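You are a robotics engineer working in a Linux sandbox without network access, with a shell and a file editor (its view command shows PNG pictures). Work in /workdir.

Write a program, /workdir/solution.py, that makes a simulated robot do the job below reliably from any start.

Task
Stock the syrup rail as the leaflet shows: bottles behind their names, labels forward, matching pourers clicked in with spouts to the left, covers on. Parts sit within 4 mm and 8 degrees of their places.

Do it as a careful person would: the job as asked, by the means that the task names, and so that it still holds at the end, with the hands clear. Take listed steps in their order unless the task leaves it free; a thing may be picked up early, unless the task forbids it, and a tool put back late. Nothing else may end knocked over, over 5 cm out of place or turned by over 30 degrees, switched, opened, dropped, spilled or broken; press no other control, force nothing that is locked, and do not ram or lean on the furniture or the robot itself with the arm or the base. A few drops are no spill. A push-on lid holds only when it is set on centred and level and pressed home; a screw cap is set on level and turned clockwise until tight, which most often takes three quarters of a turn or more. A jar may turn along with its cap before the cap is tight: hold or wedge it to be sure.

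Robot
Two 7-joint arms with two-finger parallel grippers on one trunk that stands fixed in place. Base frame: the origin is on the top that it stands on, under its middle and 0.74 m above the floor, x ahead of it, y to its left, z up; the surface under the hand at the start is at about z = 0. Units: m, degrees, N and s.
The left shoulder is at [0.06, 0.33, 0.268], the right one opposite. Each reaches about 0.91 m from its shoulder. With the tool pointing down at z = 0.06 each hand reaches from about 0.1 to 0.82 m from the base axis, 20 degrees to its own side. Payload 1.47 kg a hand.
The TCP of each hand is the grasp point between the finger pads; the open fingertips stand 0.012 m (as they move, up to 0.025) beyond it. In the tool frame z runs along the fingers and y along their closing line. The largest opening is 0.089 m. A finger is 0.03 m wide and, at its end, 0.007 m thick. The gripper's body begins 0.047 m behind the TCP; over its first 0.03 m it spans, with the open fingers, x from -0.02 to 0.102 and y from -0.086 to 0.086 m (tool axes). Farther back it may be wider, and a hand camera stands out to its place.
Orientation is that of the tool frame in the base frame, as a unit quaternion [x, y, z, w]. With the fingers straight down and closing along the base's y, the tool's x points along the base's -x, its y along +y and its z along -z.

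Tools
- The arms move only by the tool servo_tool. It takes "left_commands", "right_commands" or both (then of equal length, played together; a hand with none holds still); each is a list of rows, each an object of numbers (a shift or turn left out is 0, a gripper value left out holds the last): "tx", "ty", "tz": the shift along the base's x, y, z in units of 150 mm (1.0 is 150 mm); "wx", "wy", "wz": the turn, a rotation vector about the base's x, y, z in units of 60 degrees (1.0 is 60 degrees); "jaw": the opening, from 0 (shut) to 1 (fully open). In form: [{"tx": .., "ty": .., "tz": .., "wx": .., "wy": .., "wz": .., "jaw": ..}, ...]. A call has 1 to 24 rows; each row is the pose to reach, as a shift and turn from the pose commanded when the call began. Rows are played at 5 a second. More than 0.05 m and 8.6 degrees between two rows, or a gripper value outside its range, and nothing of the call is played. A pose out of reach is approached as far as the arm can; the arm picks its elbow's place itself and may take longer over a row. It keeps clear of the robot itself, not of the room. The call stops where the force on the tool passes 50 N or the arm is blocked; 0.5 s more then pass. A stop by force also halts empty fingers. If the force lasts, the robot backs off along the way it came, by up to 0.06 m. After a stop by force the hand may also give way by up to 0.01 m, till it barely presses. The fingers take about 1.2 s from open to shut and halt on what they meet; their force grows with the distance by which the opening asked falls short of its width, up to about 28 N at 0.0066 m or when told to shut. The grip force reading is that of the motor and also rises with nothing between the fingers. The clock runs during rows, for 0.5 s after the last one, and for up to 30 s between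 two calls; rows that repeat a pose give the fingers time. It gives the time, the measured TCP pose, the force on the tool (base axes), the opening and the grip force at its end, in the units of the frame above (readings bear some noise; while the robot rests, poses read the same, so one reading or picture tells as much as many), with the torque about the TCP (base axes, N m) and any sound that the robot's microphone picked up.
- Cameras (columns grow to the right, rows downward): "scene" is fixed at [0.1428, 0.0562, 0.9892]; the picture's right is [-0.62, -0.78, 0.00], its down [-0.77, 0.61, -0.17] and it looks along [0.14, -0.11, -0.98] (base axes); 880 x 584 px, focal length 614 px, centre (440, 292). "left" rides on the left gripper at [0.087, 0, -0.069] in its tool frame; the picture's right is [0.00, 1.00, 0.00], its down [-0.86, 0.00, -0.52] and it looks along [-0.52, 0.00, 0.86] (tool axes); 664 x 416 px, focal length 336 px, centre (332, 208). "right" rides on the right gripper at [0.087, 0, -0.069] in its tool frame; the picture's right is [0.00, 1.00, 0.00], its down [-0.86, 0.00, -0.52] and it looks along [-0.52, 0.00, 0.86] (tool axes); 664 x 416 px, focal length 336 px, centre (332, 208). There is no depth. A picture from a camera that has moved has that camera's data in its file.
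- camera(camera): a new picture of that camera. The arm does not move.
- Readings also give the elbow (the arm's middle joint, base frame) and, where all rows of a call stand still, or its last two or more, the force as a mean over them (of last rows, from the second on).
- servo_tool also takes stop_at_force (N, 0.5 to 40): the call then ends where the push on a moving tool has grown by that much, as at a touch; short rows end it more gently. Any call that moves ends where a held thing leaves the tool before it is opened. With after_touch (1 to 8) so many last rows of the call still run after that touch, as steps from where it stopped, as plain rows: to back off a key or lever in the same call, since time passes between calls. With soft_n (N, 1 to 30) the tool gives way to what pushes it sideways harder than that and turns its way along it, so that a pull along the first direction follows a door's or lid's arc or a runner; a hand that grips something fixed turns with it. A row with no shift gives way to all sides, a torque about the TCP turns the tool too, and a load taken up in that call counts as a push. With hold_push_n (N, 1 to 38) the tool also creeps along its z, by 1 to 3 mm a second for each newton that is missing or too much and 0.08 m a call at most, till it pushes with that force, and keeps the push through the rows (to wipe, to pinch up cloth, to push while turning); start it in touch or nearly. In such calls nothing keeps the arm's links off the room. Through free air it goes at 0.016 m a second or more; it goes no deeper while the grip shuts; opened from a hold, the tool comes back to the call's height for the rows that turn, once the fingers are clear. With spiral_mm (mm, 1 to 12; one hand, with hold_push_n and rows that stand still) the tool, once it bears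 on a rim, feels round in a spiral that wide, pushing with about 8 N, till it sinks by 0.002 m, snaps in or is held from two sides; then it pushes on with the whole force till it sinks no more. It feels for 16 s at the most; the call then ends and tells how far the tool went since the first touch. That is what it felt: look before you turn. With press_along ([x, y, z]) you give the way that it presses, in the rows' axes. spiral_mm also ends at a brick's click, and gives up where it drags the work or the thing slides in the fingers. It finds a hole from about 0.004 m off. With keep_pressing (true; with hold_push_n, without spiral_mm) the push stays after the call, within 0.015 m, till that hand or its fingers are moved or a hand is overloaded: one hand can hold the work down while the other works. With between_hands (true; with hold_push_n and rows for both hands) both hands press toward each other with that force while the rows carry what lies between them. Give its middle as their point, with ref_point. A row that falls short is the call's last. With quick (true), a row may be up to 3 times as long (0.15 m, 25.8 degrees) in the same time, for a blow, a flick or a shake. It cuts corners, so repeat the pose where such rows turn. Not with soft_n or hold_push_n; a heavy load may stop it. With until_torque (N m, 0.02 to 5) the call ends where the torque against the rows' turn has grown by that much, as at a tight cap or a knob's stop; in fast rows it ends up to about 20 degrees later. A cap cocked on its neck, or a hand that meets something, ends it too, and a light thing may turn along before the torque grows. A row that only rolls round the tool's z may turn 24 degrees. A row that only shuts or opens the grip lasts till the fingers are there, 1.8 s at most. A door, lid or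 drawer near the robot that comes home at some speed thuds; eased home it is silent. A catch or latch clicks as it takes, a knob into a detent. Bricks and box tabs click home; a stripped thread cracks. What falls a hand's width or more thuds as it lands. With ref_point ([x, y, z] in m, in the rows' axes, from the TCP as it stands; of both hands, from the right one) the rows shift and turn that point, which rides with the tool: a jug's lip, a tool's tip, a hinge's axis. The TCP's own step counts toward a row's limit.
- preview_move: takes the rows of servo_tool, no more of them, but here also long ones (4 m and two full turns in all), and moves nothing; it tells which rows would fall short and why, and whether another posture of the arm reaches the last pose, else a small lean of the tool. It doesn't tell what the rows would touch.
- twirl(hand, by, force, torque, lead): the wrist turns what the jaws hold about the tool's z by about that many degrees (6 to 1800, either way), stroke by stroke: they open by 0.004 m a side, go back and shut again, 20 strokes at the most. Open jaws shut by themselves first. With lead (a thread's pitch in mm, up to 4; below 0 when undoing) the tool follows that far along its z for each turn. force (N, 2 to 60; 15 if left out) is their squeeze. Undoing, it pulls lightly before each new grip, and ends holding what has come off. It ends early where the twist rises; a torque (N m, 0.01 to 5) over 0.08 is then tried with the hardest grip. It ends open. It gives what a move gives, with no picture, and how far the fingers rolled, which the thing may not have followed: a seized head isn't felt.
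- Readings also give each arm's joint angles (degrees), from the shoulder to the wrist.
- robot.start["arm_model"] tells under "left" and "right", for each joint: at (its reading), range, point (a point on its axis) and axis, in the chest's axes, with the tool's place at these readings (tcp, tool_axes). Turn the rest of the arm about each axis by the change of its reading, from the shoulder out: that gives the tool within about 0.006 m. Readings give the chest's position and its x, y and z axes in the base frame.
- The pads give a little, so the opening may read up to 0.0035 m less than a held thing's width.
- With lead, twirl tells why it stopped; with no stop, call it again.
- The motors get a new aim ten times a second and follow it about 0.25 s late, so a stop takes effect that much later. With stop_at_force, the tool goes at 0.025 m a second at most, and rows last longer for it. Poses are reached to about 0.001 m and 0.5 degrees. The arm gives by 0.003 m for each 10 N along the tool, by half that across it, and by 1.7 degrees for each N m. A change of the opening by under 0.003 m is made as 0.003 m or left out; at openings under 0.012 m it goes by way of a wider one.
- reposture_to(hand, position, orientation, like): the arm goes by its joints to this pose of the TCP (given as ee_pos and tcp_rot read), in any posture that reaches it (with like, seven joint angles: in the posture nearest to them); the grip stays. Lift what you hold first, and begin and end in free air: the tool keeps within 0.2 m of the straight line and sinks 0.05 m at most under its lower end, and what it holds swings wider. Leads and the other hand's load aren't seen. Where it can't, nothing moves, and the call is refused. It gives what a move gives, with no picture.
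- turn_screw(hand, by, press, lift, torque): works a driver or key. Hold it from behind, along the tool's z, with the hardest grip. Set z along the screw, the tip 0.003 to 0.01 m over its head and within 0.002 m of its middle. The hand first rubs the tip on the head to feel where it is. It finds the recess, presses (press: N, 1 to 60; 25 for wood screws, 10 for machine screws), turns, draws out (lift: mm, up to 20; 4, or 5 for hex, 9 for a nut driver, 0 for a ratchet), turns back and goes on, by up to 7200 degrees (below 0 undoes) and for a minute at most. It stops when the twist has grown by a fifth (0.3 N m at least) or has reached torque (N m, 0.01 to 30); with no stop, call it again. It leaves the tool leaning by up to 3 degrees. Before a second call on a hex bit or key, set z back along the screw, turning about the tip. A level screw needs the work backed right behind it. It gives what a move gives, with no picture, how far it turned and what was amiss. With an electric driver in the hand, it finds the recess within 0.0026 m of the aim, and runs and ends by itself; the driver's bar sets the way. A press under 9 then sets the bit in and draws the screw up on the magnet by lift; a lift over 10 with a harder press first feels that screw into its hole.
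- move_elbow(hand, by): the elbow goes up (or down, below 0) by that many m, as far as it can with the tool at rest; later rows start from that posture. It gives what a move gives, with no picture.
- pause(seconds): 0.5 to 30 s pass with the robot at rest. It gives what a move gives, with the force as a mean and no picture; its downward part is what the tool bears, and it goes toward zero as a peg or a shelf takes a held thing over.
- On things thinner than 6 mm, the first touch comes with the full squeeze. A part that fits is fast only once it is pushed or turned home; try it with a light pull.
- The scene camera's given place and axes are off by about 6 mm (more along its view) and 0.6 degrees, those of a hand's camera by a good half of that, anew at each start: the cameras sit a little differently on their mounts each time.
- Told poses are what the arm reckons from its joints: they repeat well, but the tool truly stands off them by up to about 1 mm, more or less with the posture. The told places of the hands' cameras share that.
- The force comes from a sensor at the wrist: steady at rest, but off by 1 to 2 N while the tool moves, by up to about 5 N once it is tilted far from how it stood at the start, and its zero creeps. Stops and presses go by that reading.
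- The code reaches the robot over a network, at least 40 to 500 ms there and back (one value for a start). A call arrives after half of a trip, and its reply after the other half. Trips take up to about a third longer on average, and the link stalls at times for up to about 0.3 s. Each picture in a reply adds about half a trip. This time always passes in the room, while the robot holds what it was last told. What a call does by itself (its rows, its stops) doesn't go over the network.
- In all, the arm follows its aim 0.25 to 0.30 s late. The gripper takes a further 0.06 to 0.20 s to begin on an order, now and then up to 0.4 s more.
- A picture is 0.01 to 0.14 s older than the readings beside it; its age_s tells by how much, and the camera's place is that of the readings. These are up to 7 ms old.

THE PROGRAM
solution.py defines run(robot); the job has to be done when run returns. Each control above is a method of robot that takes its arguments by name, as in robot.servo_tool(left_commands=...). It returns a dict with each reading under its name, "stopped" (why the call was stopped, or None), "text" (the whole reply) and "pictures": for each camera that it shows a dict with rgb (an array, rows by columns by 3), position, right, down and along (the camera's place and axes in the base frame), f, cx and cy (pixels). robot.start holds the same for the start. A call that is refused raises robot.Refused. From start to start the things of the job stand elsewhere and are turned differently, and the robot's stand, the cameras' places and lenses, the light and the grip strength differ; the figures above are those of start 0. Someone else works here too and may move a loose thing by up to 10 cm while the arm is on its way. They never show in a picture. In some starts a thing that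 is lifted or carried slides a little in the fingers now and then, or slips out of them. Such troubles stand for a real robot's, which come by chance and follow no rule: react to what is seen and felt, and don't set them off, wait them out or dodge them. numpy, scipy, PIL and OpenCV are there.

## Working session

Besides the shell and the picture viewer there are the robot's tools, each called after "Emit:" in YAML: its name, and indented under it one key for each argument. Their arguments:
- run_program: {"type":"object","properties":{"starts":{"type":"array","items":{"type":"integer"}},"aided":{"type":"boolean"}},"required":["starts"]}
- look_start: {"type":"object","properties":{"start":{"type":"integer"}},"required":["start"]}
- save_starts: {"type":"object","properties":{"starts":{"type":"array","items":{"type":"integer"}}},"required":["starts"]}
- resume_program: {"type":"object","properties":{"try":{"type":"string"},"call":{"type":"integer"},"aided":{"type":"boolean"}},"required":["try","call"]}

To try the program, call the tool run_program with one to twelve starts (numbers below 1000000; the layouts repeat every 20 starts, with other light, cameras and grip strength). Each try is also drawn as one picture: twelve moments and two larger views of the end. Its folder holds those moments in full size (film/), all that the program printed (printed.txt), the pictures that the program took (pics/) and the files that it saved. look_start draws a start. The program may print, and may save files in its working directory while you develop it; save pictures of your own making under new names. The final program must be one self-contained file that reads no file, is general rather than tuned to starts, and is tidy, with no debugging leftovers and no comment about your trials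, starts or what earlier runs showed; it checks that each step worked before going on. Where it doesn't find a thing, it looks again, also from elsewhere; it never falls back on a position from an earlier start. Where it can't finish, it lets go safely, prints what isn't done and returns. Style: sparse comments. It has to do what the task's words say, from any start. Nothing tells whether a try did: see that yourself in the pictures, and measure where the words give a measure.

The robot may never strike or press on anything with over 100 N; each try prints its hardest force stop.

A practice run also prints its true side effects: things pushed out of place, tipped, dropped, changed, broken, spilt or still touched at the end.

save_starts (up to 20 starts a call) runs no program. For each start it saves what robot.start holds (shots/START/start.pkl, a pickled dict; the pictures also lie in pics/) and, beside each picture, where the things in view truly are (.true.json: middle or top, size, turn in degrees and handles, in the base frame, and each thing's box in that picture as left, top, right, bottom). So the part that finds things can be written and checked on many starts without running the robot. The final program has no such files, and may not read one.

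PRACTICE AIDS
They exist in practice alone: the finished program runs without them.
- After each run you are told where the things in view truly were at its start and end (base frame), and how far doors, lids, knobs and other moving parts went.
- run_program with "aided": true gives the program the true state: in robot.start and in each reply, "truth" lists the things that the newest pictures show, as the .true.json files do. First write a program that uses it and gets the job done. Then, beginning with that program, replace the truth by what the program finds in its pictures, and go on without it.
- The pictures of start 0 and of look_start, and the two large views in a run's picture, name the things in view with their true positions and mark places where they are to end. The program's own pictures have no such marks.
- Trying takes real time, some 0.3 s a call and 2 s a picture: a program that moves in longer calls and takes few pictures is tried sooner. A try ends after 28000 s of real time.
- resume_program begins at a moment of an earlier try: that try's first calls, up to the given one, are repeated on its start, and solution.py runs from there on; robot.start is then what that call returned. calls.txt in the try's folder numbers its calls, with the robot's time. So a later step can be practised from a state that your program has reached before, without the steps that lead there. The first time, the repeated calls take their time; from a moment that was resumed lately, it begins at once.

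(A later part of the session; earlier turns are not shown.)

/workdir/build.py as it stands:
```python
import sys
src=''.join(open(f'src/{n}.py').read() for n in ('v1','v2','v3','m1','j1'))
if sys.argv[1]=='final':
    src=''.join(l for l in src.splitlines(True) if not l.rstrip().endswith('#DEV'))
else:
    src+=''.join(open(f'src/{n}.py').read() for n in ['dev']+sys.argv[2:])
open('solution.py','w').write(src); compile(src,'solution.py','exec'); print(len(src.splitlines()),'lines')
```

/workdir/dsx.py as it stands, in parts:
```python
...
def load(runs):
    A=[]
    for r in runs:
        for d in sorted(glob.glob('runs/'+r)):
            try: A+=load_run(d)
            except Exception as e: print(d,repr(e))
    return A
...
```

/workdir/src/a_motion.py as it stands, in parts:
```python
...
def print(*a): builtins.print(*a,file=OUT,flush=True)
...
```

View /workdir/v/s1001.png

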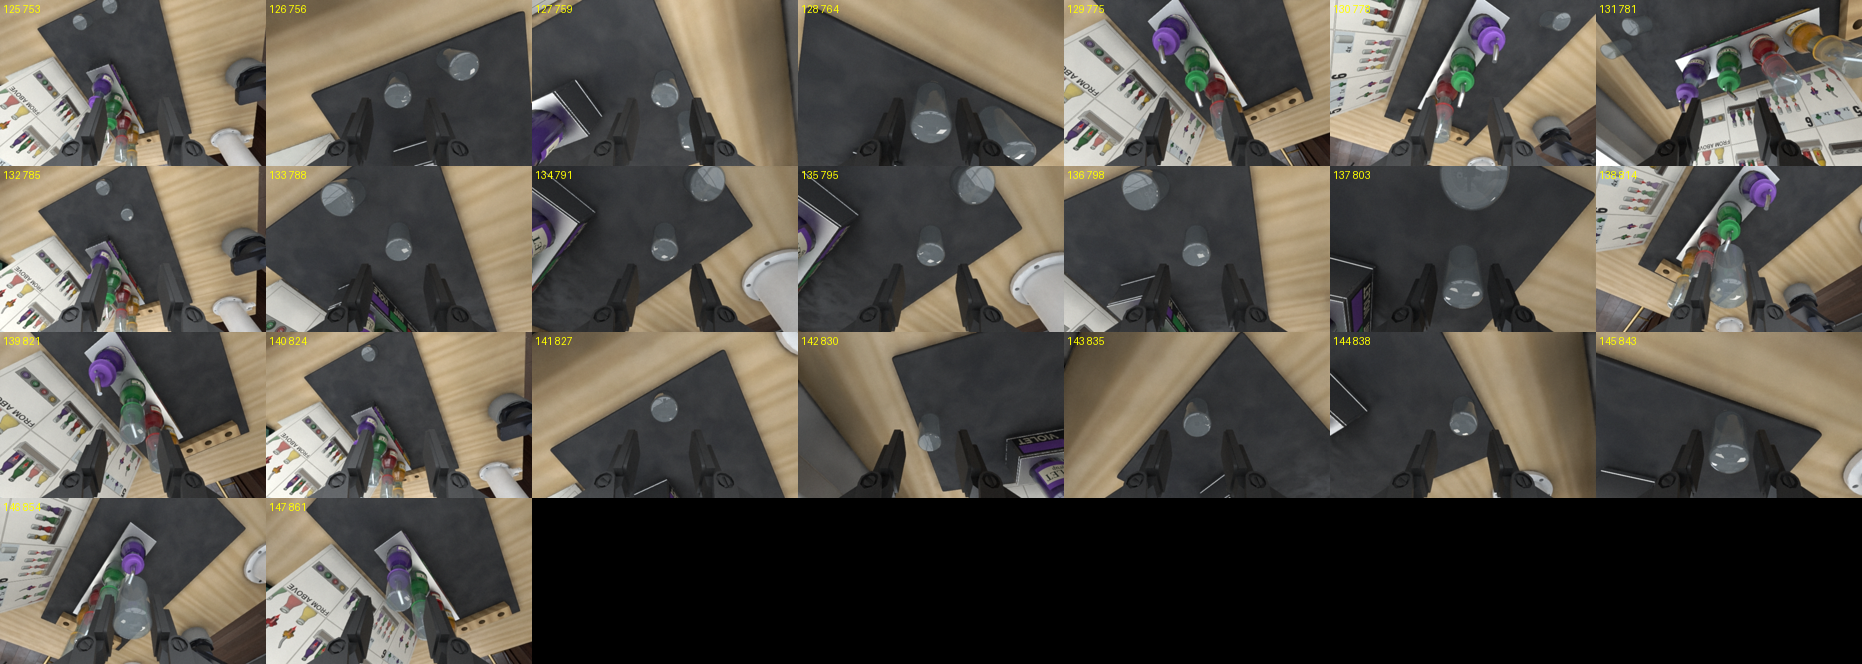

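View /workdir/v/s1008.png

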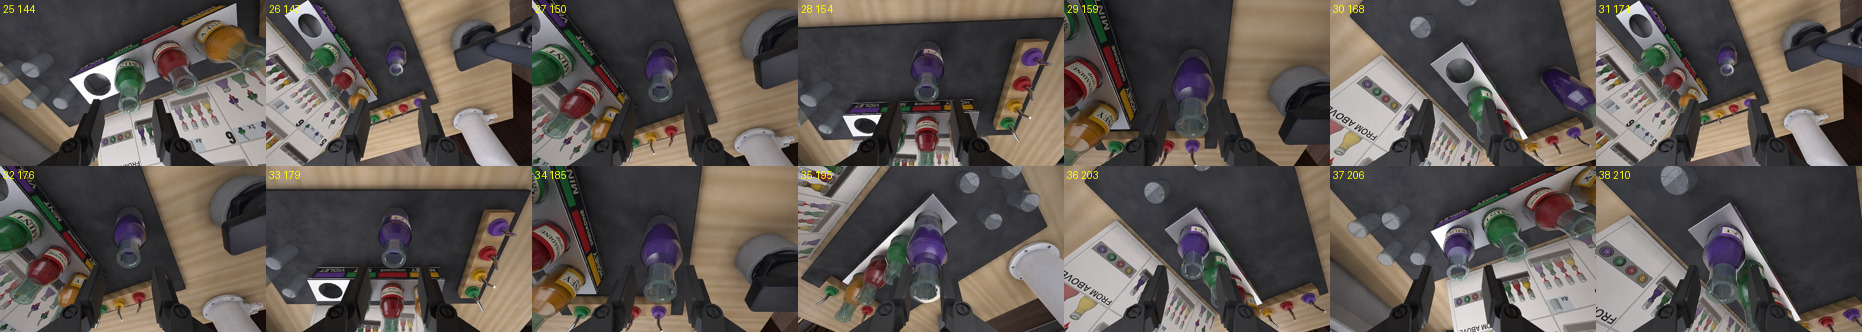

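Emit:
run_program:
  starts: [1012,1013,1014,1015,1016,1017,1018,1019,52340,70001,318244,904562]

```text
start 1012: the program ran to its end; ended at 790 s after 574 calls; force stops 0; side effects: none; picture: runs/043_start1012/film.png
truly, at the start (base frame, m): small honey bottle middle [0.203, -0.147, 0.08], turned -50.0 degrees; dust cover middle [0.26, -0.365, 0.039], turned -90.0 degrees; small grenadine bottle middle [0.211, -0.23, 0.08], turned -115.0 degrees; dust cover middle [0.272, -0.301, 0.039], turned -90.0 degrees; small mint bottle middle [0.211, 0.02, 0.08], turned -75.0 degrees; dust cover middle [0.33, -0.365, 0.039], turned -90.0 degrees; small violet bottle middle [0.201, -0.063, 0.08], turned -140.0 degrees; dust cover middle [0.342, -0.301, 0.039], turned -90.0 degrees; yellow pourer middle [0.324, 0.13, 0.051], turned -20.0 degrees; red pourer middle [0.266, 0.13, 0.051], turned 110.0 degrees; green pourer middle [0.382, 0.13, 0.051], turned -150.0 degrees; purple pourer middle [0.208, 0.13, 0.051], turned 40.0 degrees; syrup leaflet middle [0.575, -0.105, 0.133], turned -90.0 degrees; syrup rail middle [0.35, -0.105, 0.037], turned -90.0 degrees; black prep board middle [0.305, -0.105, 0.006], turned -90.0 degrees; pourer block middle [0.295, 0.13, 0.023], turned -90.0 degrees
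truly, at the end (base frame, m): small honey bottle middle [0.349, -0.001, 0.088], turned -90.0 degrees; dust cover middle [0.351, -0.211, 0.186], turned -77.0 degrees; small grenadine bottle middle [0.351, -0.071, 0.088], turned -91.0 degrees; dust cover middle [0.351, -0.071, 0.186], turned -72.0 degrees; small mint bottle middle [0.35, -0.141, 0.088], turned -91.0 degrees; dust cover middle [0.35, -0.14, 0.186], turned -80.0 degrees; small violet bottle middle [0.351, -0.211, 0.088], turned -90.0 degrees; dust cover middle [0.349, -0.001, 0.186], turned -73.0 degrees; yellow pourer middle [0.349, -0.001, 0.173], turned -88.0 degrees; red pourer middle [0.351, -0.071, 0.173], turned -89.0 degrees; green pourer middle [0.35, -0.141, 0.173], turned -91.0 degrees; purple pourer middle [0.351, -0.211, 0.173], turned -89.0 degrees; pourer block middle [0.295, 0.13, 0.023], turned -90.0 degrees

start 1013: the program ran to its end; ended at 830 s after 570 calls; force stops 0; side effects: none; picture: runs/043_start1013/film.png
truly, at the start (base frame, m): small honey bottle middle [0.203, -0.147, 0.08], turned -50.0 degrees; dust cover middle [0.26, -0.365, 0.039], turned -90.0 degrees; small grenadine bottle middle [0.211, -0.23, 0.08], turned -115.0 degrees; dust cover middle [0.272, -0.301, 0.039], turned -90.0 degrees; small mint bottle middle [0.211, 0.02, 0.08], turned -75.0 degrees; dust cover middle [0.33, -0.365, 0.039], turned -90.0 degrees; small violet bottle middle [0.201, -0.063, 0.08], turned -140.0 degrees; dust cover middle [0.342, -0.301, 0.039], turned -90.0 degrees; yellow pourer middle [0.324, 0.13, 0.051], turned -20.0 degrees; red pourer middle [0.266, 0.13, 0.051], turned 110.0 degrees; green pourer middle [0.382, 0.13, 0.051], turned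 -150.0 degrees; purple pourer middle [0.208, 0.13, 0.051], turned 40.0 degrees; syrup leaflet middle [0.575, -0.105, 0.133], turned -90.0 degrees; syrup rail middle [0.35, -0.105, 0.037], turned -90.0 degrees; black prep board middle [0.305, -0.105, 0.006], turned -90.0 degrees; pourer block middle [0.295, 0.13, 0.023], turned -90.0 degrees
truly, at the end (base frame, m): small honey bottle middle [0.351, 0.0, 0.088], turned -89.0 degrees; dust cover middle [0.349, -0.211, 0.186], turned -77.0 degrees; small grenadine bottle middle [0.35, -0.071, 0.088], turned -89.0 degrees; dust cover middle [0.349, -0.139, 0.186], turned -76.0 degrees; small mint bottle middle [0.349, -0.14, 0.088], turned -90.0 degrees; dust cover middle [0.35, -0.071, 0.186], turned -76.0 degrees; small violet bottle middle [0.35, -0.211, 0.088], turned -90.0 degrees; dust cover middle [0.351, 0.0, 0.186], turned -73.0 degrees; yellow pourer middle [0.351, 0.0, 0.173], turned -89.0 degrees; red pourer middle [0.35, -0.071, 0.173], turned -90.0 degrees; green pourer middle [0.349, -0.14, 0.173], turned -89.0 degrees; purple pourer middle [0.35, -0.211, 0.173], turned -89.0 degrees; pourer block middle [0.295, 0.13, 0.023], turned -90.0 degrees

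start 1014: the program ran to its end; ended at 767 s after 582 calls; force stops 0; side effects: none; picture: runs/043_start1014/film.png
truly, at the start (base frame, m): small honey bottle middle [0.203, -0.147, 0.08], turned -50.0 degrees; dust cover middle [0.26, -0.365, 0.039], turned -90.0 degrees; small grenadine bottle middle [0.211, -0.23, 0.08], turned -115.0 degrees; dust cover middle [0.272, -0.301, 0.039], turned -90.0 degrees; small mint bottle middle [0.211, 0.02, 0.08], turned -75.0 degrees; dust cover middle [0.33, -0.365, 0.039], turned -90.0 degrees; small violet bottle middle [0.201, -0.063, 0.08], turned -140.0 degrees; dust cover middle [0.342, -0.301, 0.039], turned -90.0 degrees; yellow pourer middle [0.324, 0.13, 0.051], turned -20.0 degrees; red pourer middle [0.266, 0.13, 0.051], turned 110.0 degrees; green pourer middle [0.382, 0.13, 0.051], turned -150.0 degrees; purple pourer middle [0.208, 0.13, 0.051], turned 40.0 degrees; syrup leaflet middle [0.575, -0.105, 0.133], turned -90.0 degrees; syrup rail middle [0.35, -0.105, 0.037], turned -90.0 degrees; black prep board middle [0.305, -0.105, 0.006], turned -90.0 degrees; pourer block middle [0.295, 0.13, 0.023], turned -90.0 degrees
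truly, at the end (base frame, m): small honey bottle middle [0.351, 0.0, 0.088], turned -90.0 degrees; dust cover middle [0.35, -0.141, 0.186], turned -74.0 degrees; small grenadine bottle middle [0.351, -0.071, 0.088], turned -91.0 degrees; dust cover middle [0.351, -0.07, 0.186], turned -72.0 degrees; small mint bottle middle [0.35, -0.141, 0.088], turned -92.0 degrees; dust cover middle [0.35, -0.209, 0.186], turned -86.0 degrees; small violet bottle middle [0.35, -0.21, 0.088], turned -90.0 degrees; dust cover middle [0.351, 0.0, 0.186], turned -73.0 degrees; yellow pourer middle [0.351, 0.0, 0.173], turned -90.0 degrees; red pourer middle [0.351, -0.071, 0.173], turned -90.0 degrees; green pourer middle [0.35, -0.141, 0.173], turned -92.0 degrees; purple pourer middle [0.35, -0.21, 0.173], turned -91.0 degrees; pourer block middle [0.295, 0.13, 0.023], turned -90.0 degrees

start 1015: the program ran to its end; ended at 2120 s after 1428 calls; force stops 0; side effects: none; picture: runs/043_start1015/film.png
truly, at the start (base frame, m): small mint bottle middle [0.211, 0.02, 0.08], turned -75.0 degrees; dust cover middle [0.33, -0.365, 0.039], turned -90.0 degrees; small violet bottle middle [0.201, -0.063, 0.08], turned -140.0 degrees; dust cover middle [0.342, -0.301, 0.039], turned -90.0 degrees; yellow pourer middle [0.324, 0.13, 0.051], turned -20.0 degrees; red pourer middle [0.266, 0.13, 0.051], turned 110.0 degrees; green pourer middle [0.382, 0.13, 0.051], turned -150.0 degrees; purple pourer middle [0.208, 0.13, 0.051], turned 40.0 degrees; syrup leaflet middle [0.575, -0.105, 0.133], turned -90.0 degrees; syrup rail middle [0.35, -0.105, 0.037], turned -90.0 degrees; black prep board middle [0.305, -0.105, 0.006], turned -90.0 degrees; pourer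 block middle [0.295, 0.13, 0.023], turned -90.0 degrees
truly, at the end (base frame, m): small honey bottle middle [0.35, -0.001, 0.088], turned -90.0 degrees; dust cover middle [0.351, -0.141, 0.186], turned -74.0 degrees; small grenadine bottle middle [0.35, -0.071, 0.088], turned -92.0 degrees; dust cover middle [0.35, -0.071, 0.186], turned -72.0 degrees; small mint bottle middle [0.351, -0.141, 0.088], turned -92.0 degrees; dust cover middle [0.212, -0.521, 0.017], turned -125.0 degrees; small violet bottle middle [0.349, -0.21, 0.088], turned -90.0 degrees; dust cover middle [0.35, -0.001, 0.186], turned -73.0 degrees; yellow pourer middle [0.35, -0.001, 0.173], turned -89.0 degrees; red pourer middle [0.35, -0.071, 0.173], turned -90.0 degrees; green pourer middle [0.351, -0.141, 0.173], turned -90.0 degrees; purple pourer middle [0.349, -0.21, 0.173], turned -88.0 degrees; pourer block middle [0.295, 0.13, 0.023], turned -90.0 degrees; black prep board middle [0.305, -0.105, 0.006], turned -90.0 degrees; syrup rail middle [0.35, -0.105, 0.037], turned -90.0 degrees
Stopped because the cover was not found standing. Not done: violet cover

start 1016: the program ran to its end; ended at 904 s after 558 calls; force stops 0; side effects: none; picture: runs/043_start1016/film.png
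truly, at the start (base frame, m): small honey bottle middle [0.203, -0.147, 0.08], turned -50.0 degrees; dust cover middle [0.26, -0.365, 0.039], turned -90.0 degrees; small grenadine bottle middle [0.211, -0.23, 0.08], turned -115.0 degrees; dust cover middle [0.272, -0.301, 0.039], turned -90.0 degrees; small mint bottle middle [0.211, 0.02, 0.08], turned -75.0 degrees; dust cover middle [0.33, -0.365, 0.039], turned -90.0 degrees; small violet bottle middle [0.201, -0.063, 0.08], turned -140.0 degrees; dust cover middle [0.342, -0.301, 0.039], turned -90.0 degrees; yellow pourer middle [0.324, 0.13, 0.051], turned -20.0 degrees; red pourer middle [0.266, 0.13, 0.051], turned 110.0 degrees; green pourer middle [0.382, 0.13, 0.051], turned -150.0 degrees; purple pourer middle [0.208, 0.13, 0.051], turned 40.0 degrees; syrup leaflet middle [0.575, -0.105, 0.133], turned -90.0 degrees; syrup rail middle [0.35, -0.105, 0.037], turned -90.0 degrees; pourer block middle [0.295, 0.13, 0.023], turned -90.0 degrees; black prep board middle [0.305, -0.105, 0.006], turned -90.0 degrees
truly, at the end (base frame, m): small honey bottle middle [0.349, -0.001, 0.088], turned -90.0 degrees; dust cover middle [0.349, -0.21, 0.186], turned -78.0 degrees; small grenadine bottle middle [0.349, -0.071, 0.088], turned -90.0 degrees; dust cover middle [0.351, -0.141, 0.186], turned -76.0 degrees; small mint bottle middle [0.351, -0.141, 0.088], turned -89.0 degrees; dust cover middle [0.349, -0.071, 0.186], turned -75.0 degrees; small violet bottle middle [0.349, -0.211, 0.088], turned -89.0 degrees; dust cover middle [0.349, -0.001, 0.186], turned -73.0 degrees; yellow pourer middle [0.349, -0.001, 0.173], turned -88.0 degrees; red pourer middle [0.349, -0.071, 0.173], turned -89.0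 degrees; green pourer middle [0.351, -0.141, 0.173], turned -90.0 degrees; purple pourer middle [0.349, -0.211, 0.173], turned -91.0 degrees; pourer block middle [0.295, 0.13, 0.023], turned -90.0 degrees

start 1017: the program ran to its end; ended at 850 s after 616 calls; force stops 0; side effects: none; picture: runs/043_start1017/film.png
truly, at the start (base frame, m): small honey bottle middle [0.203, -0.147, 0.08], turned -50.0 degrees; dust cover middle [0.26, -0.365, 0.039], turned -90.0 degrees; small grenadine bottle middle [0.211, -0.23, 0.08], turned -115.0 degrees; dust cover middle [0.272, -0.301, 0.039], turned -90.0 degrees; small mint bottle middle [0.211, 0.02, 0.08], turned -75.0 degrees; dust cover middle [0.33, -0.365, 0.039], turned -90.0 degrees; small violet bottle middle [0.201, -0.063, 0.08], turned -140.0 degrees; dust cover middle [0.342, -0.301, 0.039], turned -90.0 degrees; yellow pourer middle [0.324, 0.13, 0.051], turned -20.0 degrees; red pourer middle [0.266, 0.13, 0.051], turned 110.0 degrees; green pourer middle [0.382, 0.13, 0.051], turned -150.0 degrees; purple pourer middle [0.208, 0.13, 0.051], turned 40.0 degrees; pourer block middle [0.295, 0.13, 0.023], turned -90.0 degrees; syrup rail middle [0.35, -0.105, 0.037], turned -90.0 degrees; syrup leaflet middle [0.575, -0.105, 0.133], turned -90.0 degrees; black prep board middle [0.305, -0.105, 0.006], turned -90.0 degrees
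truly, at the end (base frame, m): small honey bottle middle [0.351, -0.001, 0.088], turned -91.0 degrees; dust cover middle [0.351, -0.212, 0.186], turned -77.0 degrees; small grenadine bottle middle [0.351, -0.071, 0.088], turned -91.0 degrees; dust cover middle [0.351, -0.071, 0.186], turned -81.0 degrees; small mint bottle middle [0.35, -0.141, 0.088], turned -90.0 degrees; dust cover middle [0.35, -0.141, 0.186], turned -80.0 degrees; small violet bottle middle [0.351, -0.211, 0.088], turned -91.0 degrees; dust cover middle [0.351, -0.002, 0.186], turned -73.0 degrees; yellow pourer middle [0.351, -0.001, 0.173], turned -93.0 degrees; red pourer middle [0.351, -0.071, 0.173], turned -91.0 degrees; green pourer middle [0.35, -0.141, 0.173], turned -92.0 degrees; purple pourer middle [0.351, -0.211, 0.173], turned -93.0 degrees; pourer block middle [0.295, 0.13, 0.023], turned -90.0 degrees

start 1018: the program ran to its end; ended at 806 s after 573 calls; force stops 0; side effects: none; picture: runs/043_start1018/film.png
truly, at the start (base frame, m): small honey bottle middle [0.203, -0.147, 0.08], turned -50.0 degrees; dust cover middle [0.26, -0.365, 0.039], turned -90.0 degrees; small grenadine bottle middle [0.211, -0.23, 0.08], turned -115.0 degrees; dust cover middle [0.272, -0.301, 0.039], turned -90.0 degrees; small mint bottle middle [0.211, 0.02, 0.08], turned -75.0 degrees; dust cover middle [0.33, -0.365, 0.039], turned -90.0 degrees; small violet bottle middle [0.201, -0.063, 0.08], turned -140.0 degrees; dust cover middle [0.342, -0.301, 0.039], turned -90.0 degrees; yellow pourer middle [0.324, 0.13, 0.051], turned -20.0 degrees; red pourer middle [0.266, 0.13, 0.051], turned 110.0 degrees; green pourer middle [0.382, 0.13, 0.051], turned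 -150.0 degrees; purple pourer middle [0.208, 0.13, 0.051], turned 40.0 degrees; syrup leaflet middle [0.575, -0.105, 0.133], turned -90.0 degrees; syrup rail middle [0.35, -0.105, 0.037], turned -90.0 degrees; pourer block middle [0.295, 0.13, 0.023], turned -90.0 degrees; black prep board middle [0.305, -0.105, 0.006], turned -90.0 degrees
truly, at the end (base frame, m): small honey bottle middle [0.351, -0.001, 0.088], turned -91.0 degrees; dust cover middle [0.351, -0.141, 0.186], turned -74.0 degrees; small grenadine bottle middle [0.351, -0.071, 0.088], turned -90.0 degrees; dust cover middle [0.351, -0.071, 0.186], turned -72.0 degrees; small mint bottle middle [0.351, -0.141, 0.088], turned -92.0 degrees; dust cover middle [0.35, -0.21, 0.186], turned -86.0 degrees; small violet bottle middle [0.35, -0.21, 0.088], turned -91.0 degrees; dust cover middle [0.35, -0.001, 0.186], turned -73.0 degrees; yellow pourer middle [0.351, -0.001, 0.173], turned -91.0 degrees; red pourer middle [0.351, -0.071, 0.173], turned -90.0 degrees; green pourer middle [0.351, -0.141, 0.173], turned -92.0 degrees; purple pourer middle [0.35, -0.21, 0.173], turned -89.0 degrees; pourer block middle [0.295, 0.13, 0.023], turned -90.0 degrees

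start 1019: the program ran to its end; ended at 762 s after 572 calls; force stops 0; side effects: none; picture: runs/043_start1019/film.png
truly, at the start (base frame, m): small honey bottle middle [0.203, -0.147, 0.08], turned -50.0 degrees; dust cover middle [0.26, -0.365, 0.039], turned -90.0 degrees; small grenadine bottle middle [0.211, -0.23, 0.08], turned -115.0 degrees; dust cover middle [0.272, -0.301, 0.039], turned -90.0 degrees; small mint bottle middle [0.211, 0.02, 0.08], turned -75.0 degrees; dust cover middle [0.33, -0.365, 0.039], turned -90.0 degrees; small violet bottle middle [0.201, -0.063, 0.08], turned -140.0 degrees; dust cover middle [0.342, -0.301, 0.039], turned -90.0 degrees; yellow pourer middle [0.324, 0.13, 0.051], turned -20.0 degrees; red pourer middle [0.266, 0.13, 0.051], turned 110.0 degrees; green pourer middle [0.382, 0.13, 0.051], turned -150.0 degrees; purple pourer middle [0.208, 0.13, 0.051], turned 40.0 degrees; syrup leaflet middle [0.575, -0.105, 0.133], turned -90.0 degrees; syrup rail middle [0.35, -0.105, 0.037], turned -90.0 degrees; pourer block middle [0.295, 0.13, 0.023], turned -90.0 degrees; black prep board middle [0.305, -0.105, 0.006], turned -90.0 degrees
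truly, at the end (base frame, m): small honey bottle middle [0.35, -0.001, 0.088], turned -91.0 degrees; dust cover middle [0.351, -0.211, 0.186], turned -78.0 degrees; small grenadine bottle middle [0.35, -0.071, 0.088], turned -91.0 degrees; dust cover middle [0.351, -0.141, 0.186], turned -76.0 degrees; small mint bottle middle [0.351, -0.141, 0.088], turned -91.0 degrees; dust cover middle [0.35, -0.071, 0.186], turned -76.0 degrees; small violet bottle middle [0.351, -0.211, 0.088], turned -89.0 degrees; dust cover middle [0.35, -0.001, 0.186], turned -74.0 degrees; yellow pourer middle [0.35, -0.001, 0.173], turned -93.0 degrees; red pourer middle [0.35, -0.071, 0.173], turned -91.0 degrees; green pourer middle [0.351, -0.141, 0.173], turned -93.0 degrees; purple pourer middle [0.351, -0.211, 0.173], turned -91.0 degrees; pourer block middle [0.295, 0.13, 0.023], turned -90.0 degrees

start 52340: the program ran to its end; ended at 880 s after 664 calls; force stops 0; side effects: none; picture: runs/043_start52340/film.png
truly, at the start (base frame, m): small honey bottle middle [0.253, -0.097, 0.08], turned -50.0 degrees; dust cover middle [0.31, -0.315, 0.039], turned -90.0 degrees; small grenadine bottle middle [0.261, -0.18, 0.08], turned -115.0 degrees; dust cover middle [0.322, -0.251, 0.039], turned -90.0 degrees; small mint bottle middle [0.261, 0.07, 0.08], turned -75.0 degrees; dust cover middle [0.369, -0.332, 0.039], turned -142.0 degrees; small violet bottle middle [0.251, -0.013, 0.08], turned -140.0 degrees; dust cover middle [0.392, -0.251, 0.039], turned -90.0 degrees; yellow pourer middle [0.374, 0.18, 0.051], turned -20.0 degrees; red pourer middle [0.316, 0.18, 0.051], turned 110.0 degrees; green pourer middle [0.432, 0.18, 0.051], turned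 -150.0 degrees; purple pourer middle [0.258, 0.18, 0.051], turned 40.0 degrees; pourer block middle [0.345, 0.18, 0.023], turned -90.0 degrees; syrup rail middle [0.4, -0.055, 0.037], turned -90.0 degrees; syrup leaflet middle [0.625, -0.055, 0.133], turned -90.0 degrees; black prep board middle [0.355, -0.055, 0.006], turned -90.0 degrees
truly, at the end (base frame, m): small honey bottle middle [0.4, 0.05, 0.088], turned -90.0 degrees; dust cover middle [0.399, -0.089, 0.186], turned -95.0 degrees; small grenadine bottle middle [0.401, -0.021, 0.088], turned -91.0 degrees; dust cover middle [0.401, -0.022, 0.186], turned -70.0 degrees; small mint bottle middle [0.4, -0.09, 0.088], turned -91.0 degrees; dust cover middle [0.4, -0.16, 0.186], turned -134.0 degrees; small violet bottle middle [0.4, -0.16, 0.088], turned -92.0 degrees; dust cover middle [0.4, 0.05, 0.186], turned -69.0 degrees; yellow pourer middle [0.4, 0.05, 0.173], turned -87.0 degrees; red pourer middle [0.401, -0.021, 0.173], turned -91.0 degrees; green pourer middle [0.4, -0.09, 0.173], turned -91.0 degrees; purple pourer middle [0.4, -0.16, 0.173], turned -88.0 degrees; pourer block middle [0.345, 0.18, 0.023], turned -90.0 degrees

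start 70001: the program ran to its end; ended at 896 s after 594 calls; force stops 0; side effects: none; picture: runs/043_start70001/film.png
truly, at the start (base frame, m): small honey bottle middle [0.253, -0.097, 0.08], turned -50.0 degrees; dust cover middle [0.303, -0.321, 0.039], turned -123.0 degrees; small grenadine bottle middle [0.261, -0.18, 0.08], turned -115.0 degrees; dust cover middle [0.322, -0.251, 0.039], turned -90.0 degrees; small mint bottle middle [0.261, 0.07, 0.08], turned -75.0 degrees; dust cover middle [0.38, -0.315, 0.039], turned -90.0 degrees; small violet bottle middle [0.251, -0.013, 0.08], turned -140.0 degrees; dust cover middle [0.392, -0.251, 0.039], turned -90.0 degrees; yellow pourer middle [0.374, 0.18, 0.051], turned -20.0 degrees; red pourer middle [0.316, 0.18, 0.051], turned 110.0 degrees; green pourer middle [0.432, 0.18, 0.051], turned -150.0 degrees; purple pourer middle [0.258, 0.18, 0.051], turned 40.0 degrees; pourer block middle [0.345, 0.18, 0.023], turned -90.0 degrees; syrup rail middle [0.4, -0.055, 0.037], turned -90.0 degrees; black prep board middle [0.355, -0.055, 0.006], turned -90.0 degrees; syrup leaflet middle [0.625, -0.055, 0.133], turned -90.0 degrees
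truly, at the end (base frame, m): small honey bottle middle [0.401, 0.049, 0.088], turned -90.0 degrees; dust cover middle [0.399, -0.16, 0.186], turned -109.0 degrees; small grenadine bottle middle [0.401, -0.021, 0.088], turned -91.0 degrees; dust cover middle [0.401, -0.021, 0.186], turned -70.0 degrees; small mint bottle middle [0.399, -0.09, 0.088], turned -92.0 degrees; dust cover middle [0.399, -0.09, 0.186], turned -79.0 degrees; small violet bottle middle [0.4, -0.161, 0.088], turned -90.0 degrees; dust cover middle [0.4, 0.05, 0.186], turned -69.0 degrees; yellow pourer middle [0.401, 0.049, 0.173], turned -90.0 degrees; red pourer middle [0.401, -0.021, 0.173], turned -90.0 degrees; green pourer middle [0.399, -0.09, 0.173], turned -91.0 degrees; purple pourer middle [0.4, -0.161, 0.173], turned -88.0 degrees; pourer block middle [0.345, 0.18, 0.023], turned -90.0 degrees

start 318244: the program ran to its end; ended at 1295 s after 1012 calls; force stops 0; side effects: none; picture: runs/043_start318244/film.png
truly, at the start (base frame, m): small honey bottle middle [0.253, -0.147, 0.08], turned -50.0 degrees; dust cover middle [0.31, -0.365, 0.039], turned -90.0 degrees; small grenadine bottle middle [0.261, -0.23, 0.08], turned -115.0 degrees; dust cover middle [0.322, -0.301, 0.039], turned -90.0 degrees; small mint bottle middle [0.261, 0.02, 0.08], turned -75.0 degrees; dust cover middle [0.38, -0.365, 0.039], turned -90.0 degrees; small violet bottle middle [0.251, -0.063, 0.08], turned -140.0 degrees; dust cover middle [0.392, -0.301, 0.039], turned -90.0 degrees; yellow pourer middle [0.374, 0.13, 0.051], turned -20.0 degrees; red pourer middle [0.316, 0.13, 0.051], turned 110.0 degrees; green pourer middle [0.432, 0.13, 0.051], turned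 -150.0 degrees; purple pourer middle [0.258, 0.13, 0.051], turned 40.0 degrees; syrup leaflet middle [0.625, -0.105, 0.133], turned -90.0 degrees; syrup rail middle [0.4, -0.105, 0.037], turned -90.0 degrees; pourer block middle [0.345, 0.13, 0.023], turned -90.0 degrees; black prep board middle [0.355, -0.105, 0.006], turned -90.0 degrees
truly, at the end (base frame, m): small honey bottle middle [0.401, -0.001, 0.088], turned -89.0 degrees; dust cover middle [0.4, -0.14, 0.186], turned -69.0 degrees; small grenadine bottle middle [0.401, -0.071, 0.088], turned -89.0 degrees; dust cover middle [0.401, -0.001, 0.186], turned -66.0 degrees; small mint bottle middle [0.4, -0.14, 0.088], turned -90.0 degrees; dust cover middle [0.399, -0.211, 0.186], turned -98.0 degrees; small violet bottle middle [0.4, -0.211, 0.088], turned -86.0 degrees; dust cover middle [0.401, -0.072, 0.186], turned -85.0 degrees; yellow pourer middle [0.401, -0.001, 0.173], turned -91.0 degrees; red pourer middle [0.401, -0.071, 0.173], turned -88.0 degrees; green pourer middle [0.4, -0.14, 0.173], turned -87.0 degrees; purple pourer middle [0.4, -0.211, 0.173], turned -87.0 degrees; pourer block middle [0.345, 0.13, 0.023], turned -90.0 degrees

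start 904562: the program ran to its end; ended at 759 s after 583 calls; force stops 0; side effects: none; picture: runs/043_start904562/film.png
truly, at the start (base frame, m): small honey bottle middle [0.217, -0.158, 0.08], turned -123.0 degrees; small grenadine bottle middle [0.224, -0.234, 0.08], turned -99.0 degrees; dust cover middle [0.272, -0.301, 0.039], turned -90.0 degrees; small mint bottle middle [0.231, 0.023, 0.08], turned 43.0 degrees; dust cover middle [0.322, -0.382, 0.039], turned -57.0 degrees; small violet bottle middle [0.201, -0.063, 0.08], turned -140.0 degrees; dust cover middle [0.342, -0.301, 0.039], turned -90.0 degrees; yellow pourer middle [0.324, 0.13, 0.051], turned -20.0 degrees; red pourer middle [0.266, 0.13, 0.051], turned 110.0 degrees; green pourer middle [0.382, 0.13, 0.051], turned -150.0 degrees; purple pourer middle [0.208, 0.13, 0.051], turned 40.0 degrees; pourer block middle [0.295, 0.13, 0.023], turned -90.0 degrees; syrup rail middle [0.35, -0.105, 0.037], turned -90.0 degrees; syrup leaflet middle [0.575, -0.105, 0.133], turned -90.0 degrees; black prep board middle [0.305, -0.105, 0.006], turned -90.0 degrees
truly, at the end (base frame, m): small honey bottle middle [0.35, -0.001, 0.088], turned -91.0 degrees; dust cover middle [0.349, -0.21, 0.186], turned -40.0 degrees; small grenadine bottle middle [0.349, -0.07, 0.088], turned -91.0 degrees; dust cover middle [0.349, -0.07, 0.186], turned -70.0 degrees; small mint bottle middle [0.349, -0.141, 0.088], turned -88.0 degrees; dust cover middle [0.35, -0.141, 0.186], turned -65.0 degrees; small violet bottle middle [0.349, -0.21, 0.088], turned -92.0 degrees; dust cover middle [0.35, 0.0, 0.186], turned -73.0 degrees; yellow pourer middle [0.35, -0.001, 0.173],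 turned -91.0 degrees; red pourer middle [0.349, -0.07, 0.173], turned -91.0 degrees; green pourer middle [0.349, -0.141, 0.173], turned -89.0 degrees; purple pourer middle [0.349, -0.21, 0.173], turned -89.0 degrees; pourer block middle [0.295, 0.13, 0.023], turned -90.0 degrees
```

```bash
cd /workdir; python3 - <<'E'
import glob,json,numpy as np
for d in sorted(glob.glob('/workdir/runs/043_start*')):
    P=[json.load(open(f)) for f in sorted(glob.glob(d+'/pics/*_left.json'),key=lambda f:int(f.split('/')[-1].split('_')[0]))]
    s=''
    for p in P:
        z=p['position'][2]
        s+= 'S' if z>0.375 else 'c' if z>0.325 else 'r' if z>0.27 else 'b' if z>0.2 else 'l' if z>0.15 else '_'
    print(d.split('start')[-1],len(s),s)
E
```

```text
1012 109 cSccSSbbbrrrSbbbrrrSbbbrrrSbbbrrrbrrSbb_rccbccSbb_rccbccbccSbb_rccbccbccSbb_rccbccbccSll_ccSll_ccSbblccSlb_cc
1013 107 cSccSSbbbrrrSbbbrrrSbbbrrrSbbbrrrSbb_rccbccSbb_rccbccbccbccSbb_rccbccbccSbb_rccbccSll_ccSbblcccSll_ccSbb_cc
1014 111 SSccSSbbbrrrSbbbrrrSbbbrrrSbbbrrrSbb_rccbccSbb_rccbccbccSbb_rccbccbccSbb_rccbccbccbccSll_ccSll_ccSbSbb_ccSbblcc
1015 360 cSccSSbbbrrrSbbbrrrSbbbrrrSbbbrrrbrrSbb_rccbccSbb_rccbccbccSbb_rccbccbccSbb_rccbccSll_ccSbb_cccSllll_ccSbblb_ccSllllllllSllllbbbbSSSblSllllllSSllSllllllllllSllbbllSSSblSllllllSSllSllllllllSllllbbSSlbSblSbbllllSSllSllllllllllSllbbllbbSSlbSblSllSllllllllllSllbbbbllSSSSbbllllSblbbSllSllllllllSllbbbbSSSblSllllllllSbbSllSllllllllSllllllllSllbbllSbbSSblSbbllllSSll
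1016 106 cSccSSbbbrrrSbbbrrrSbbbrrrSbbbrrrSbb_rccbccSbb_rccbccbccSbb_rccbccbccbccSbb_rccbccSll_ccSbblccSll_ccSbb_cc
1017 117 SSccSSbbbrrrSbbbrrrSbbbrrrbrrSbbbrrrSbb_rccbccbccSbb_rccbccbccbccSbb_rccbccbccSbb_rccbccbccSll_ccSlSll_ccSbb_ccSlb_cc
1018 108 SSccSSbbbrrrSbbbrrrSbbbrrrSbbbrrrSbb_rccbccbccSbb_rccbccbccSbb_rccbccbccSbb_rccbccSll_ccSll_ccSbSbb_ccSbblcc
1019 109 SSccSSbbbrrrSbbbrrrSbbbrrrSbbbrrrSbb_rccbccbccSbb_rccbccbccSbb_rccbccbccSbb_rccbccbccSll_ccSbblccSll_ccSbb_cc
318244 224 cSccSSbbbrrrrSbbbrrrSbbbrrrSbbbrrrSbb_rccbccbccSbb_rccbccbccSbb_rccbccbccSbb_rccbccbccSll_cccSllll_ccSbcbbSbllll_ccSbllblllllSbbbb_cccSllllcccSllllllllllSbbblllllcccSllllllllllllSbbblSbbrbbSSllll_ccSllllllllllSbbblllSbcbblSc
52340 132 SSccSSbbbrrrSbbbrrrSbbbrrrbrrSbbbrrrSbb_rccbccSbb_rccbccbccSbb_rccbccbccSbb_rccbccbccSll_ccSll_cccSllll_cccSbbllllllSllll_ccSbbbb_cc
70001 112 cSccSSbbbrrrSbbbrrrSbbbrrrSbbbrrrbrrSbb_rccbccbccSbb_rccbccbccSbb_rccbccbccSbb_rccbccSll_ccSll_ccSbbSll_ccSll_cc
904562 112 cSccSSbbbrrrSbbbrrrSbbbrrrSbbbrrrSbb_rccbccbccSbb_rccbccbccbccSbb_rccbccbccSbb_rccbccbccSll_ccSll_ccSbblScSbb_cc
```

View /workdir/runs/043_start1015/film.png

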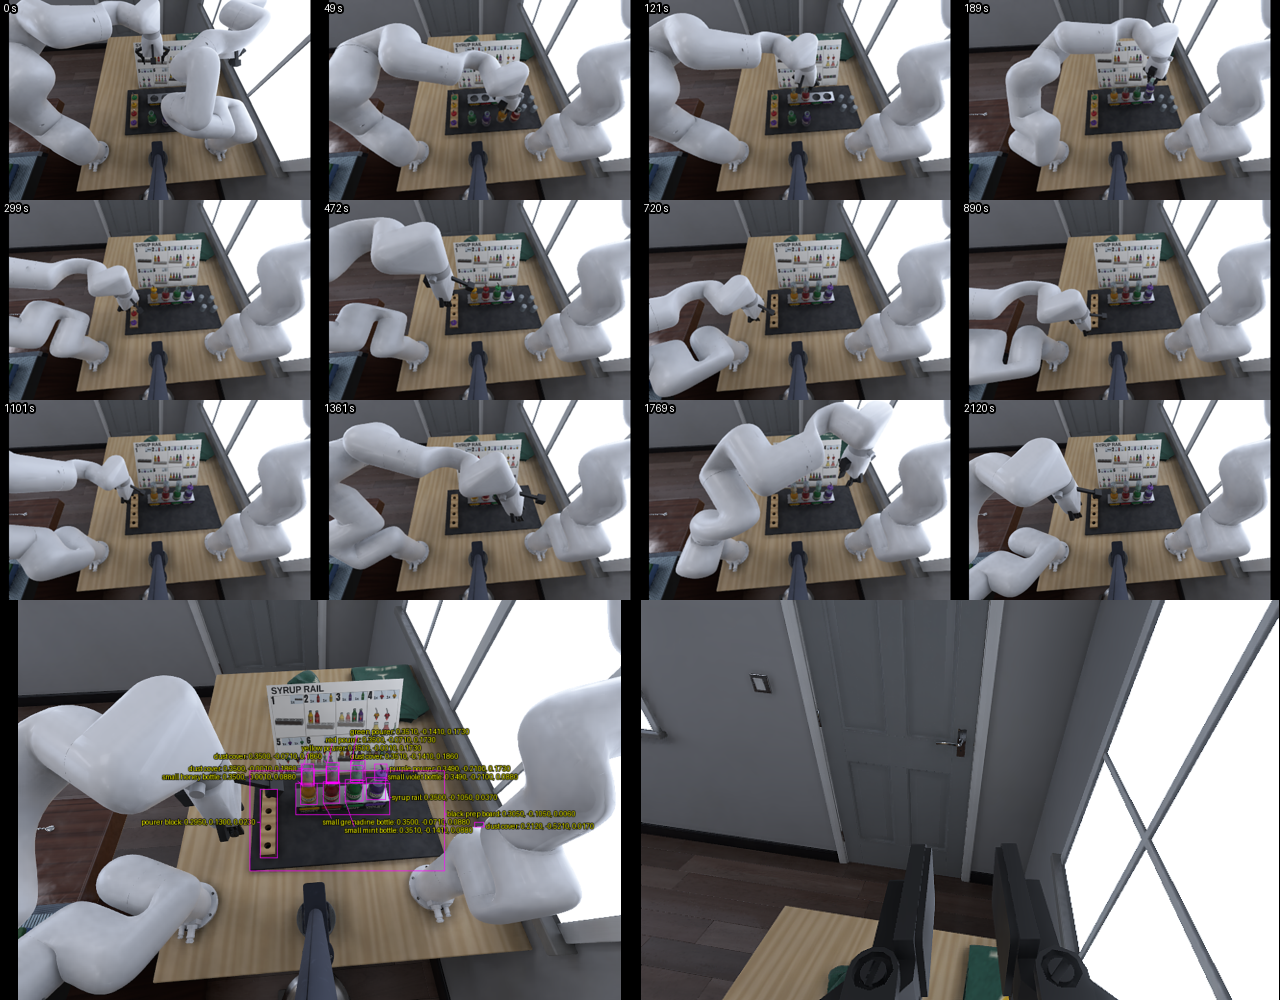

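```bash
cd /workdir && cat > sheet.py <<'E'
import glob,json
from PIL import Image, ImageDraw
def pics(run): return sorted(glob.glob(f'runs/{run}/pics/*_left.png'),key=lambda f:int(f.split('/')[-1].split('_')[0]))
def z(f): return json.load(open(f[:-3]+'json'))['position'][2]
items=[('1015',i,f) for i,f in enumerate(pics('043_start1015')) if 88<=i<=96]
items+=[('52340',i,f) for i,f in enumerate(pics('043_start52340')) if i>=91 and (z(f)>.325 or z(f)<.15)]
items+=[('318244',i,f) for i,f in enumerate(pics('043_start318244')) if i>=86 and (z(f)>.325 or z(f)<.15)]
W,H,C=232,145,8
im=Image.new('RGB',(W*C,H*((len(items)+C-1)//C)))
for k,(r,i,f) in enumerate(items):
    t=Image.open(f).convert('RGB').resize((W,H)); ImageDraw.Draw(t).text((3,3),f'{r} {i}',fill=(255,255,0)); im.paste(t,(W*(k%C),H*(k//C)))
im.save('v/s.png'); print(len(items))
E
python3 sheet.py
```

```text
72
```

View /workdir/v/s.png

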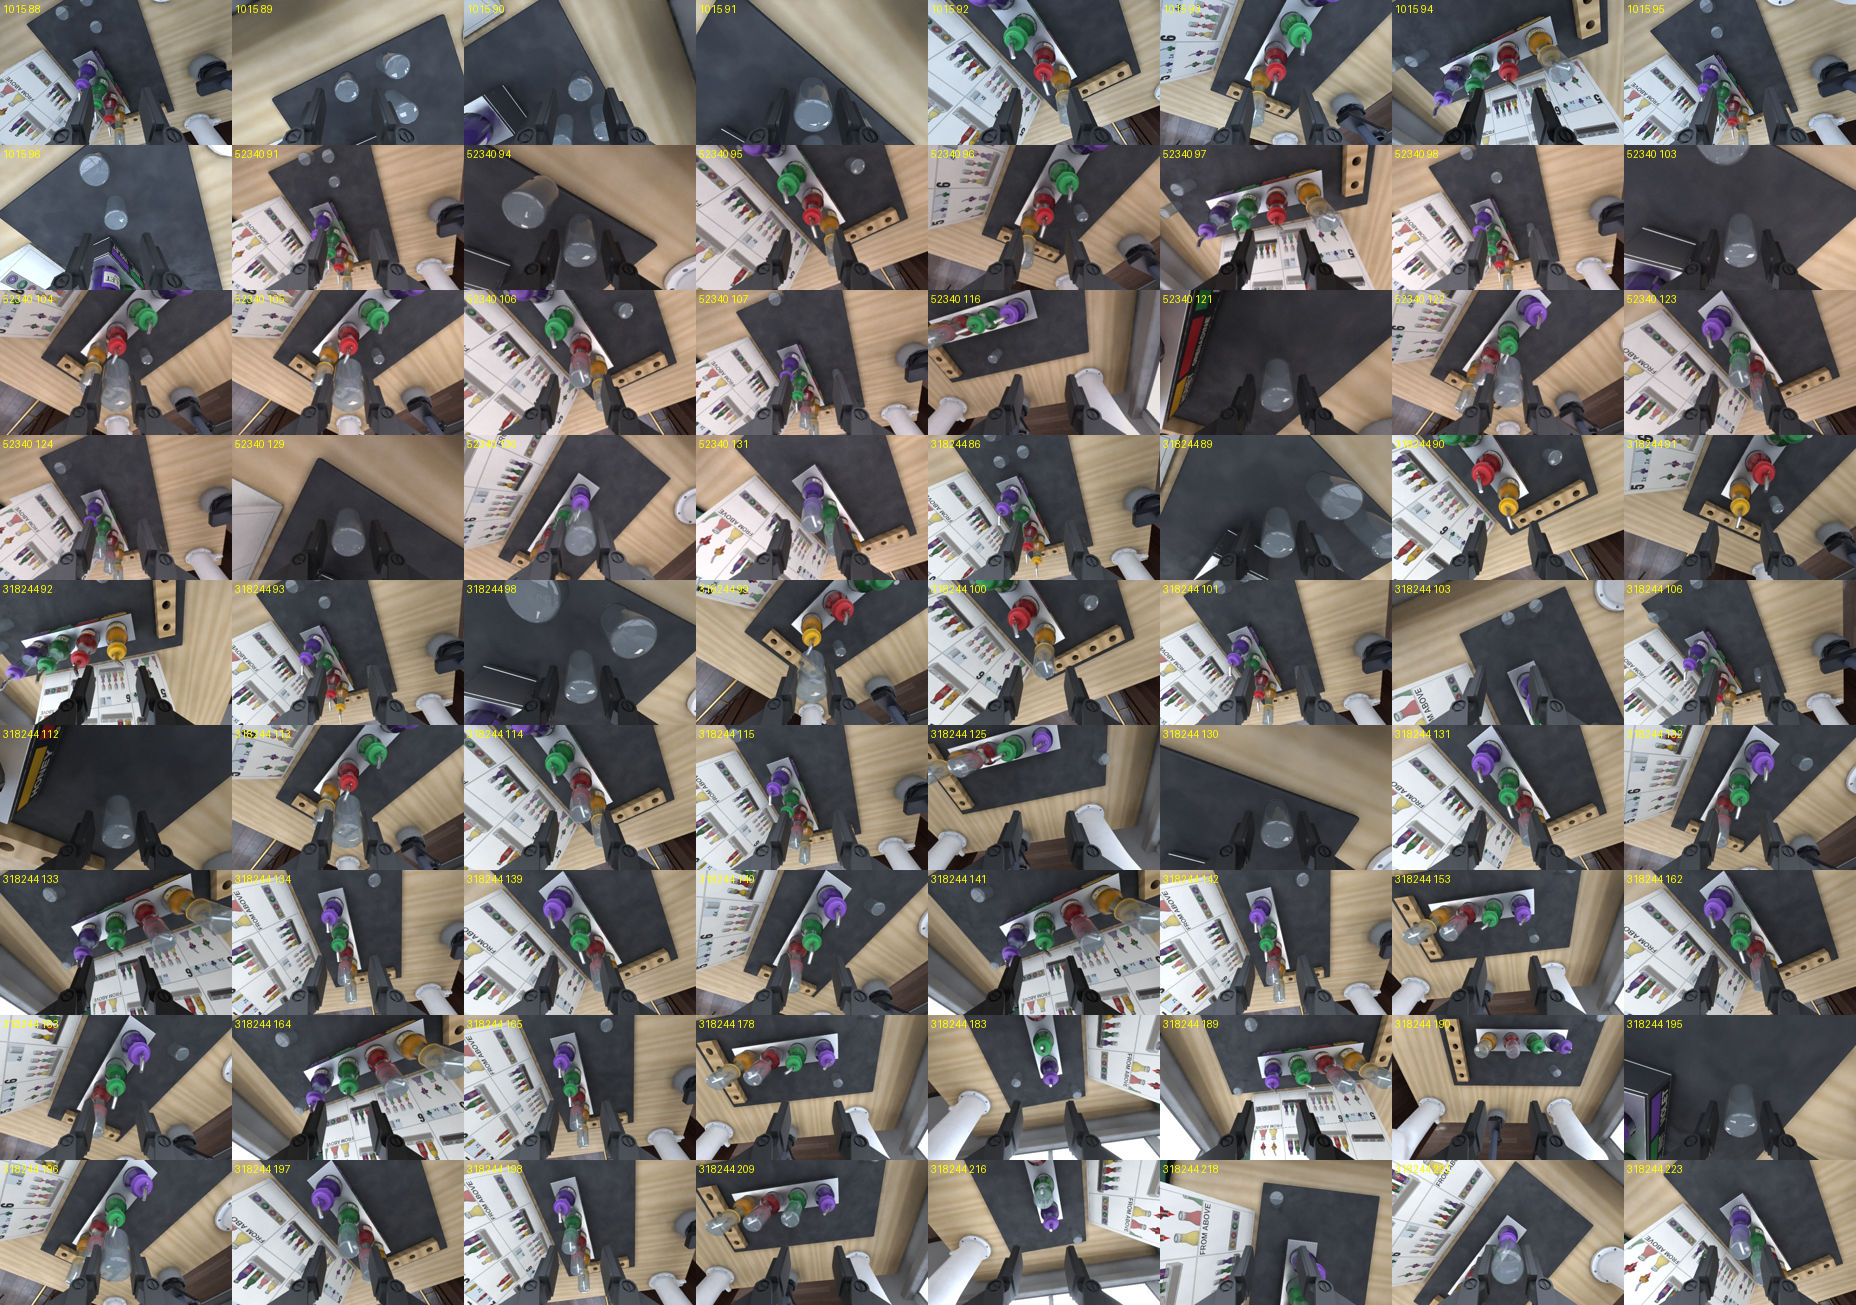

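```bash
cd /workdir && python3 build.py dev
```

```text
1505 lines
```

Emit:
run_program:
  starts: [318244]
  aided: true

```text
start 318244: the program ran to its end; ended at 2023 s after 1363 calls; force stops 0; side effects: none; picture: runs/044_start318244/film.png
truly, at the start (base frame, m): small honey bottle middle [0.253, -0.147, 0.08], turned -50.0 degrees; dust cover middle [0.31, -0.365, 0.039], turned -90.0 degrees; small grenadine bottle middle [0.261, -0.23, 0.08], turned -115.0 degrees; dust cover middle [0.322, -0.301, 0.039], turned -90.0 degrees; small mint bottle middle [0.261, 0.02, 0.08], turned -75.0 degrees; dust cover middle [0.38, -0.365, 0.039], turned -90.0 degrees; small violet bottle middle [0.251, -0.063, 0.08], turned -140.0 degrees; dust cover middle [0.392, -0.301, 0.039], turned -90.0 degrees; yellow pourer middle [0.374, 0.13, 0.051], turned -20.0 degrees; red pourer middle [0.316, 0.13, 0.051], turned 110.0 degrees; green pourer middle [0.432, 0.13, 0.051], turned -150.0 degrees; purple pourer middle [0.258, 0.13, 0.051], turned 40.0 degrees; syrup leaflet middle [0.625, -0.105, 0.133], turned -90.0 degrees; syrup rail middle [0.4, -0.105, 0.037], turned -90.0 degrees; pourer block middle [0.345, 0.13, 0.023], turned -90.0 degrees; black prep board middle [0.355, -0.105, 0.006], turned -90.0 degrees
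truly, at the end (base frame, m): small honey bottle middle [0.4, -0.001, 0.088], turned -91.0 degrees; dust cover middle [0.4, -0.14, 0.186], turned -73.0 degrees; small grenadine bottle middle [0.4, -0.071, 0.088], turned -92.0 degrees; dust cover middle [0.4, -0.071, 0.186], turned -72.0 degrees; small mint bottle middle [0.401, -0.141, 0.088], turned -91.0 degrees; dust cover middle [0.4, -0.001, 0.186], turned -69.0 degrees; small violet bottle middle [0.401, -0.211, 0.088], turned -90.0 degrees; dust cover middle [0.451, -0.366, 0.029], turned -144.0 degrees; yellow pourer middle [0.4, -0.001, 0.173], turned -87.0 degrees; red pourer middle [0.4, -0.071, 0.173], turned -89.0 degrees; green pourer middle [0.401, -0.141, 0.173], turned -88.0 degrees; purple pourer middle [0.401, -0.211, 0.173], turned -86.0 degrees; pourer block middle [0.345, 0.13, 0.023], turned -90.0 degrees; syrup rail middle [0.4, -0.105, 0.037], turned -90.0 degrees; black prep board middle [0.355, -0.105, 0.006], turned -90.0 degrees
Stopped because the cover was not found standing. Not done: violet cover
```

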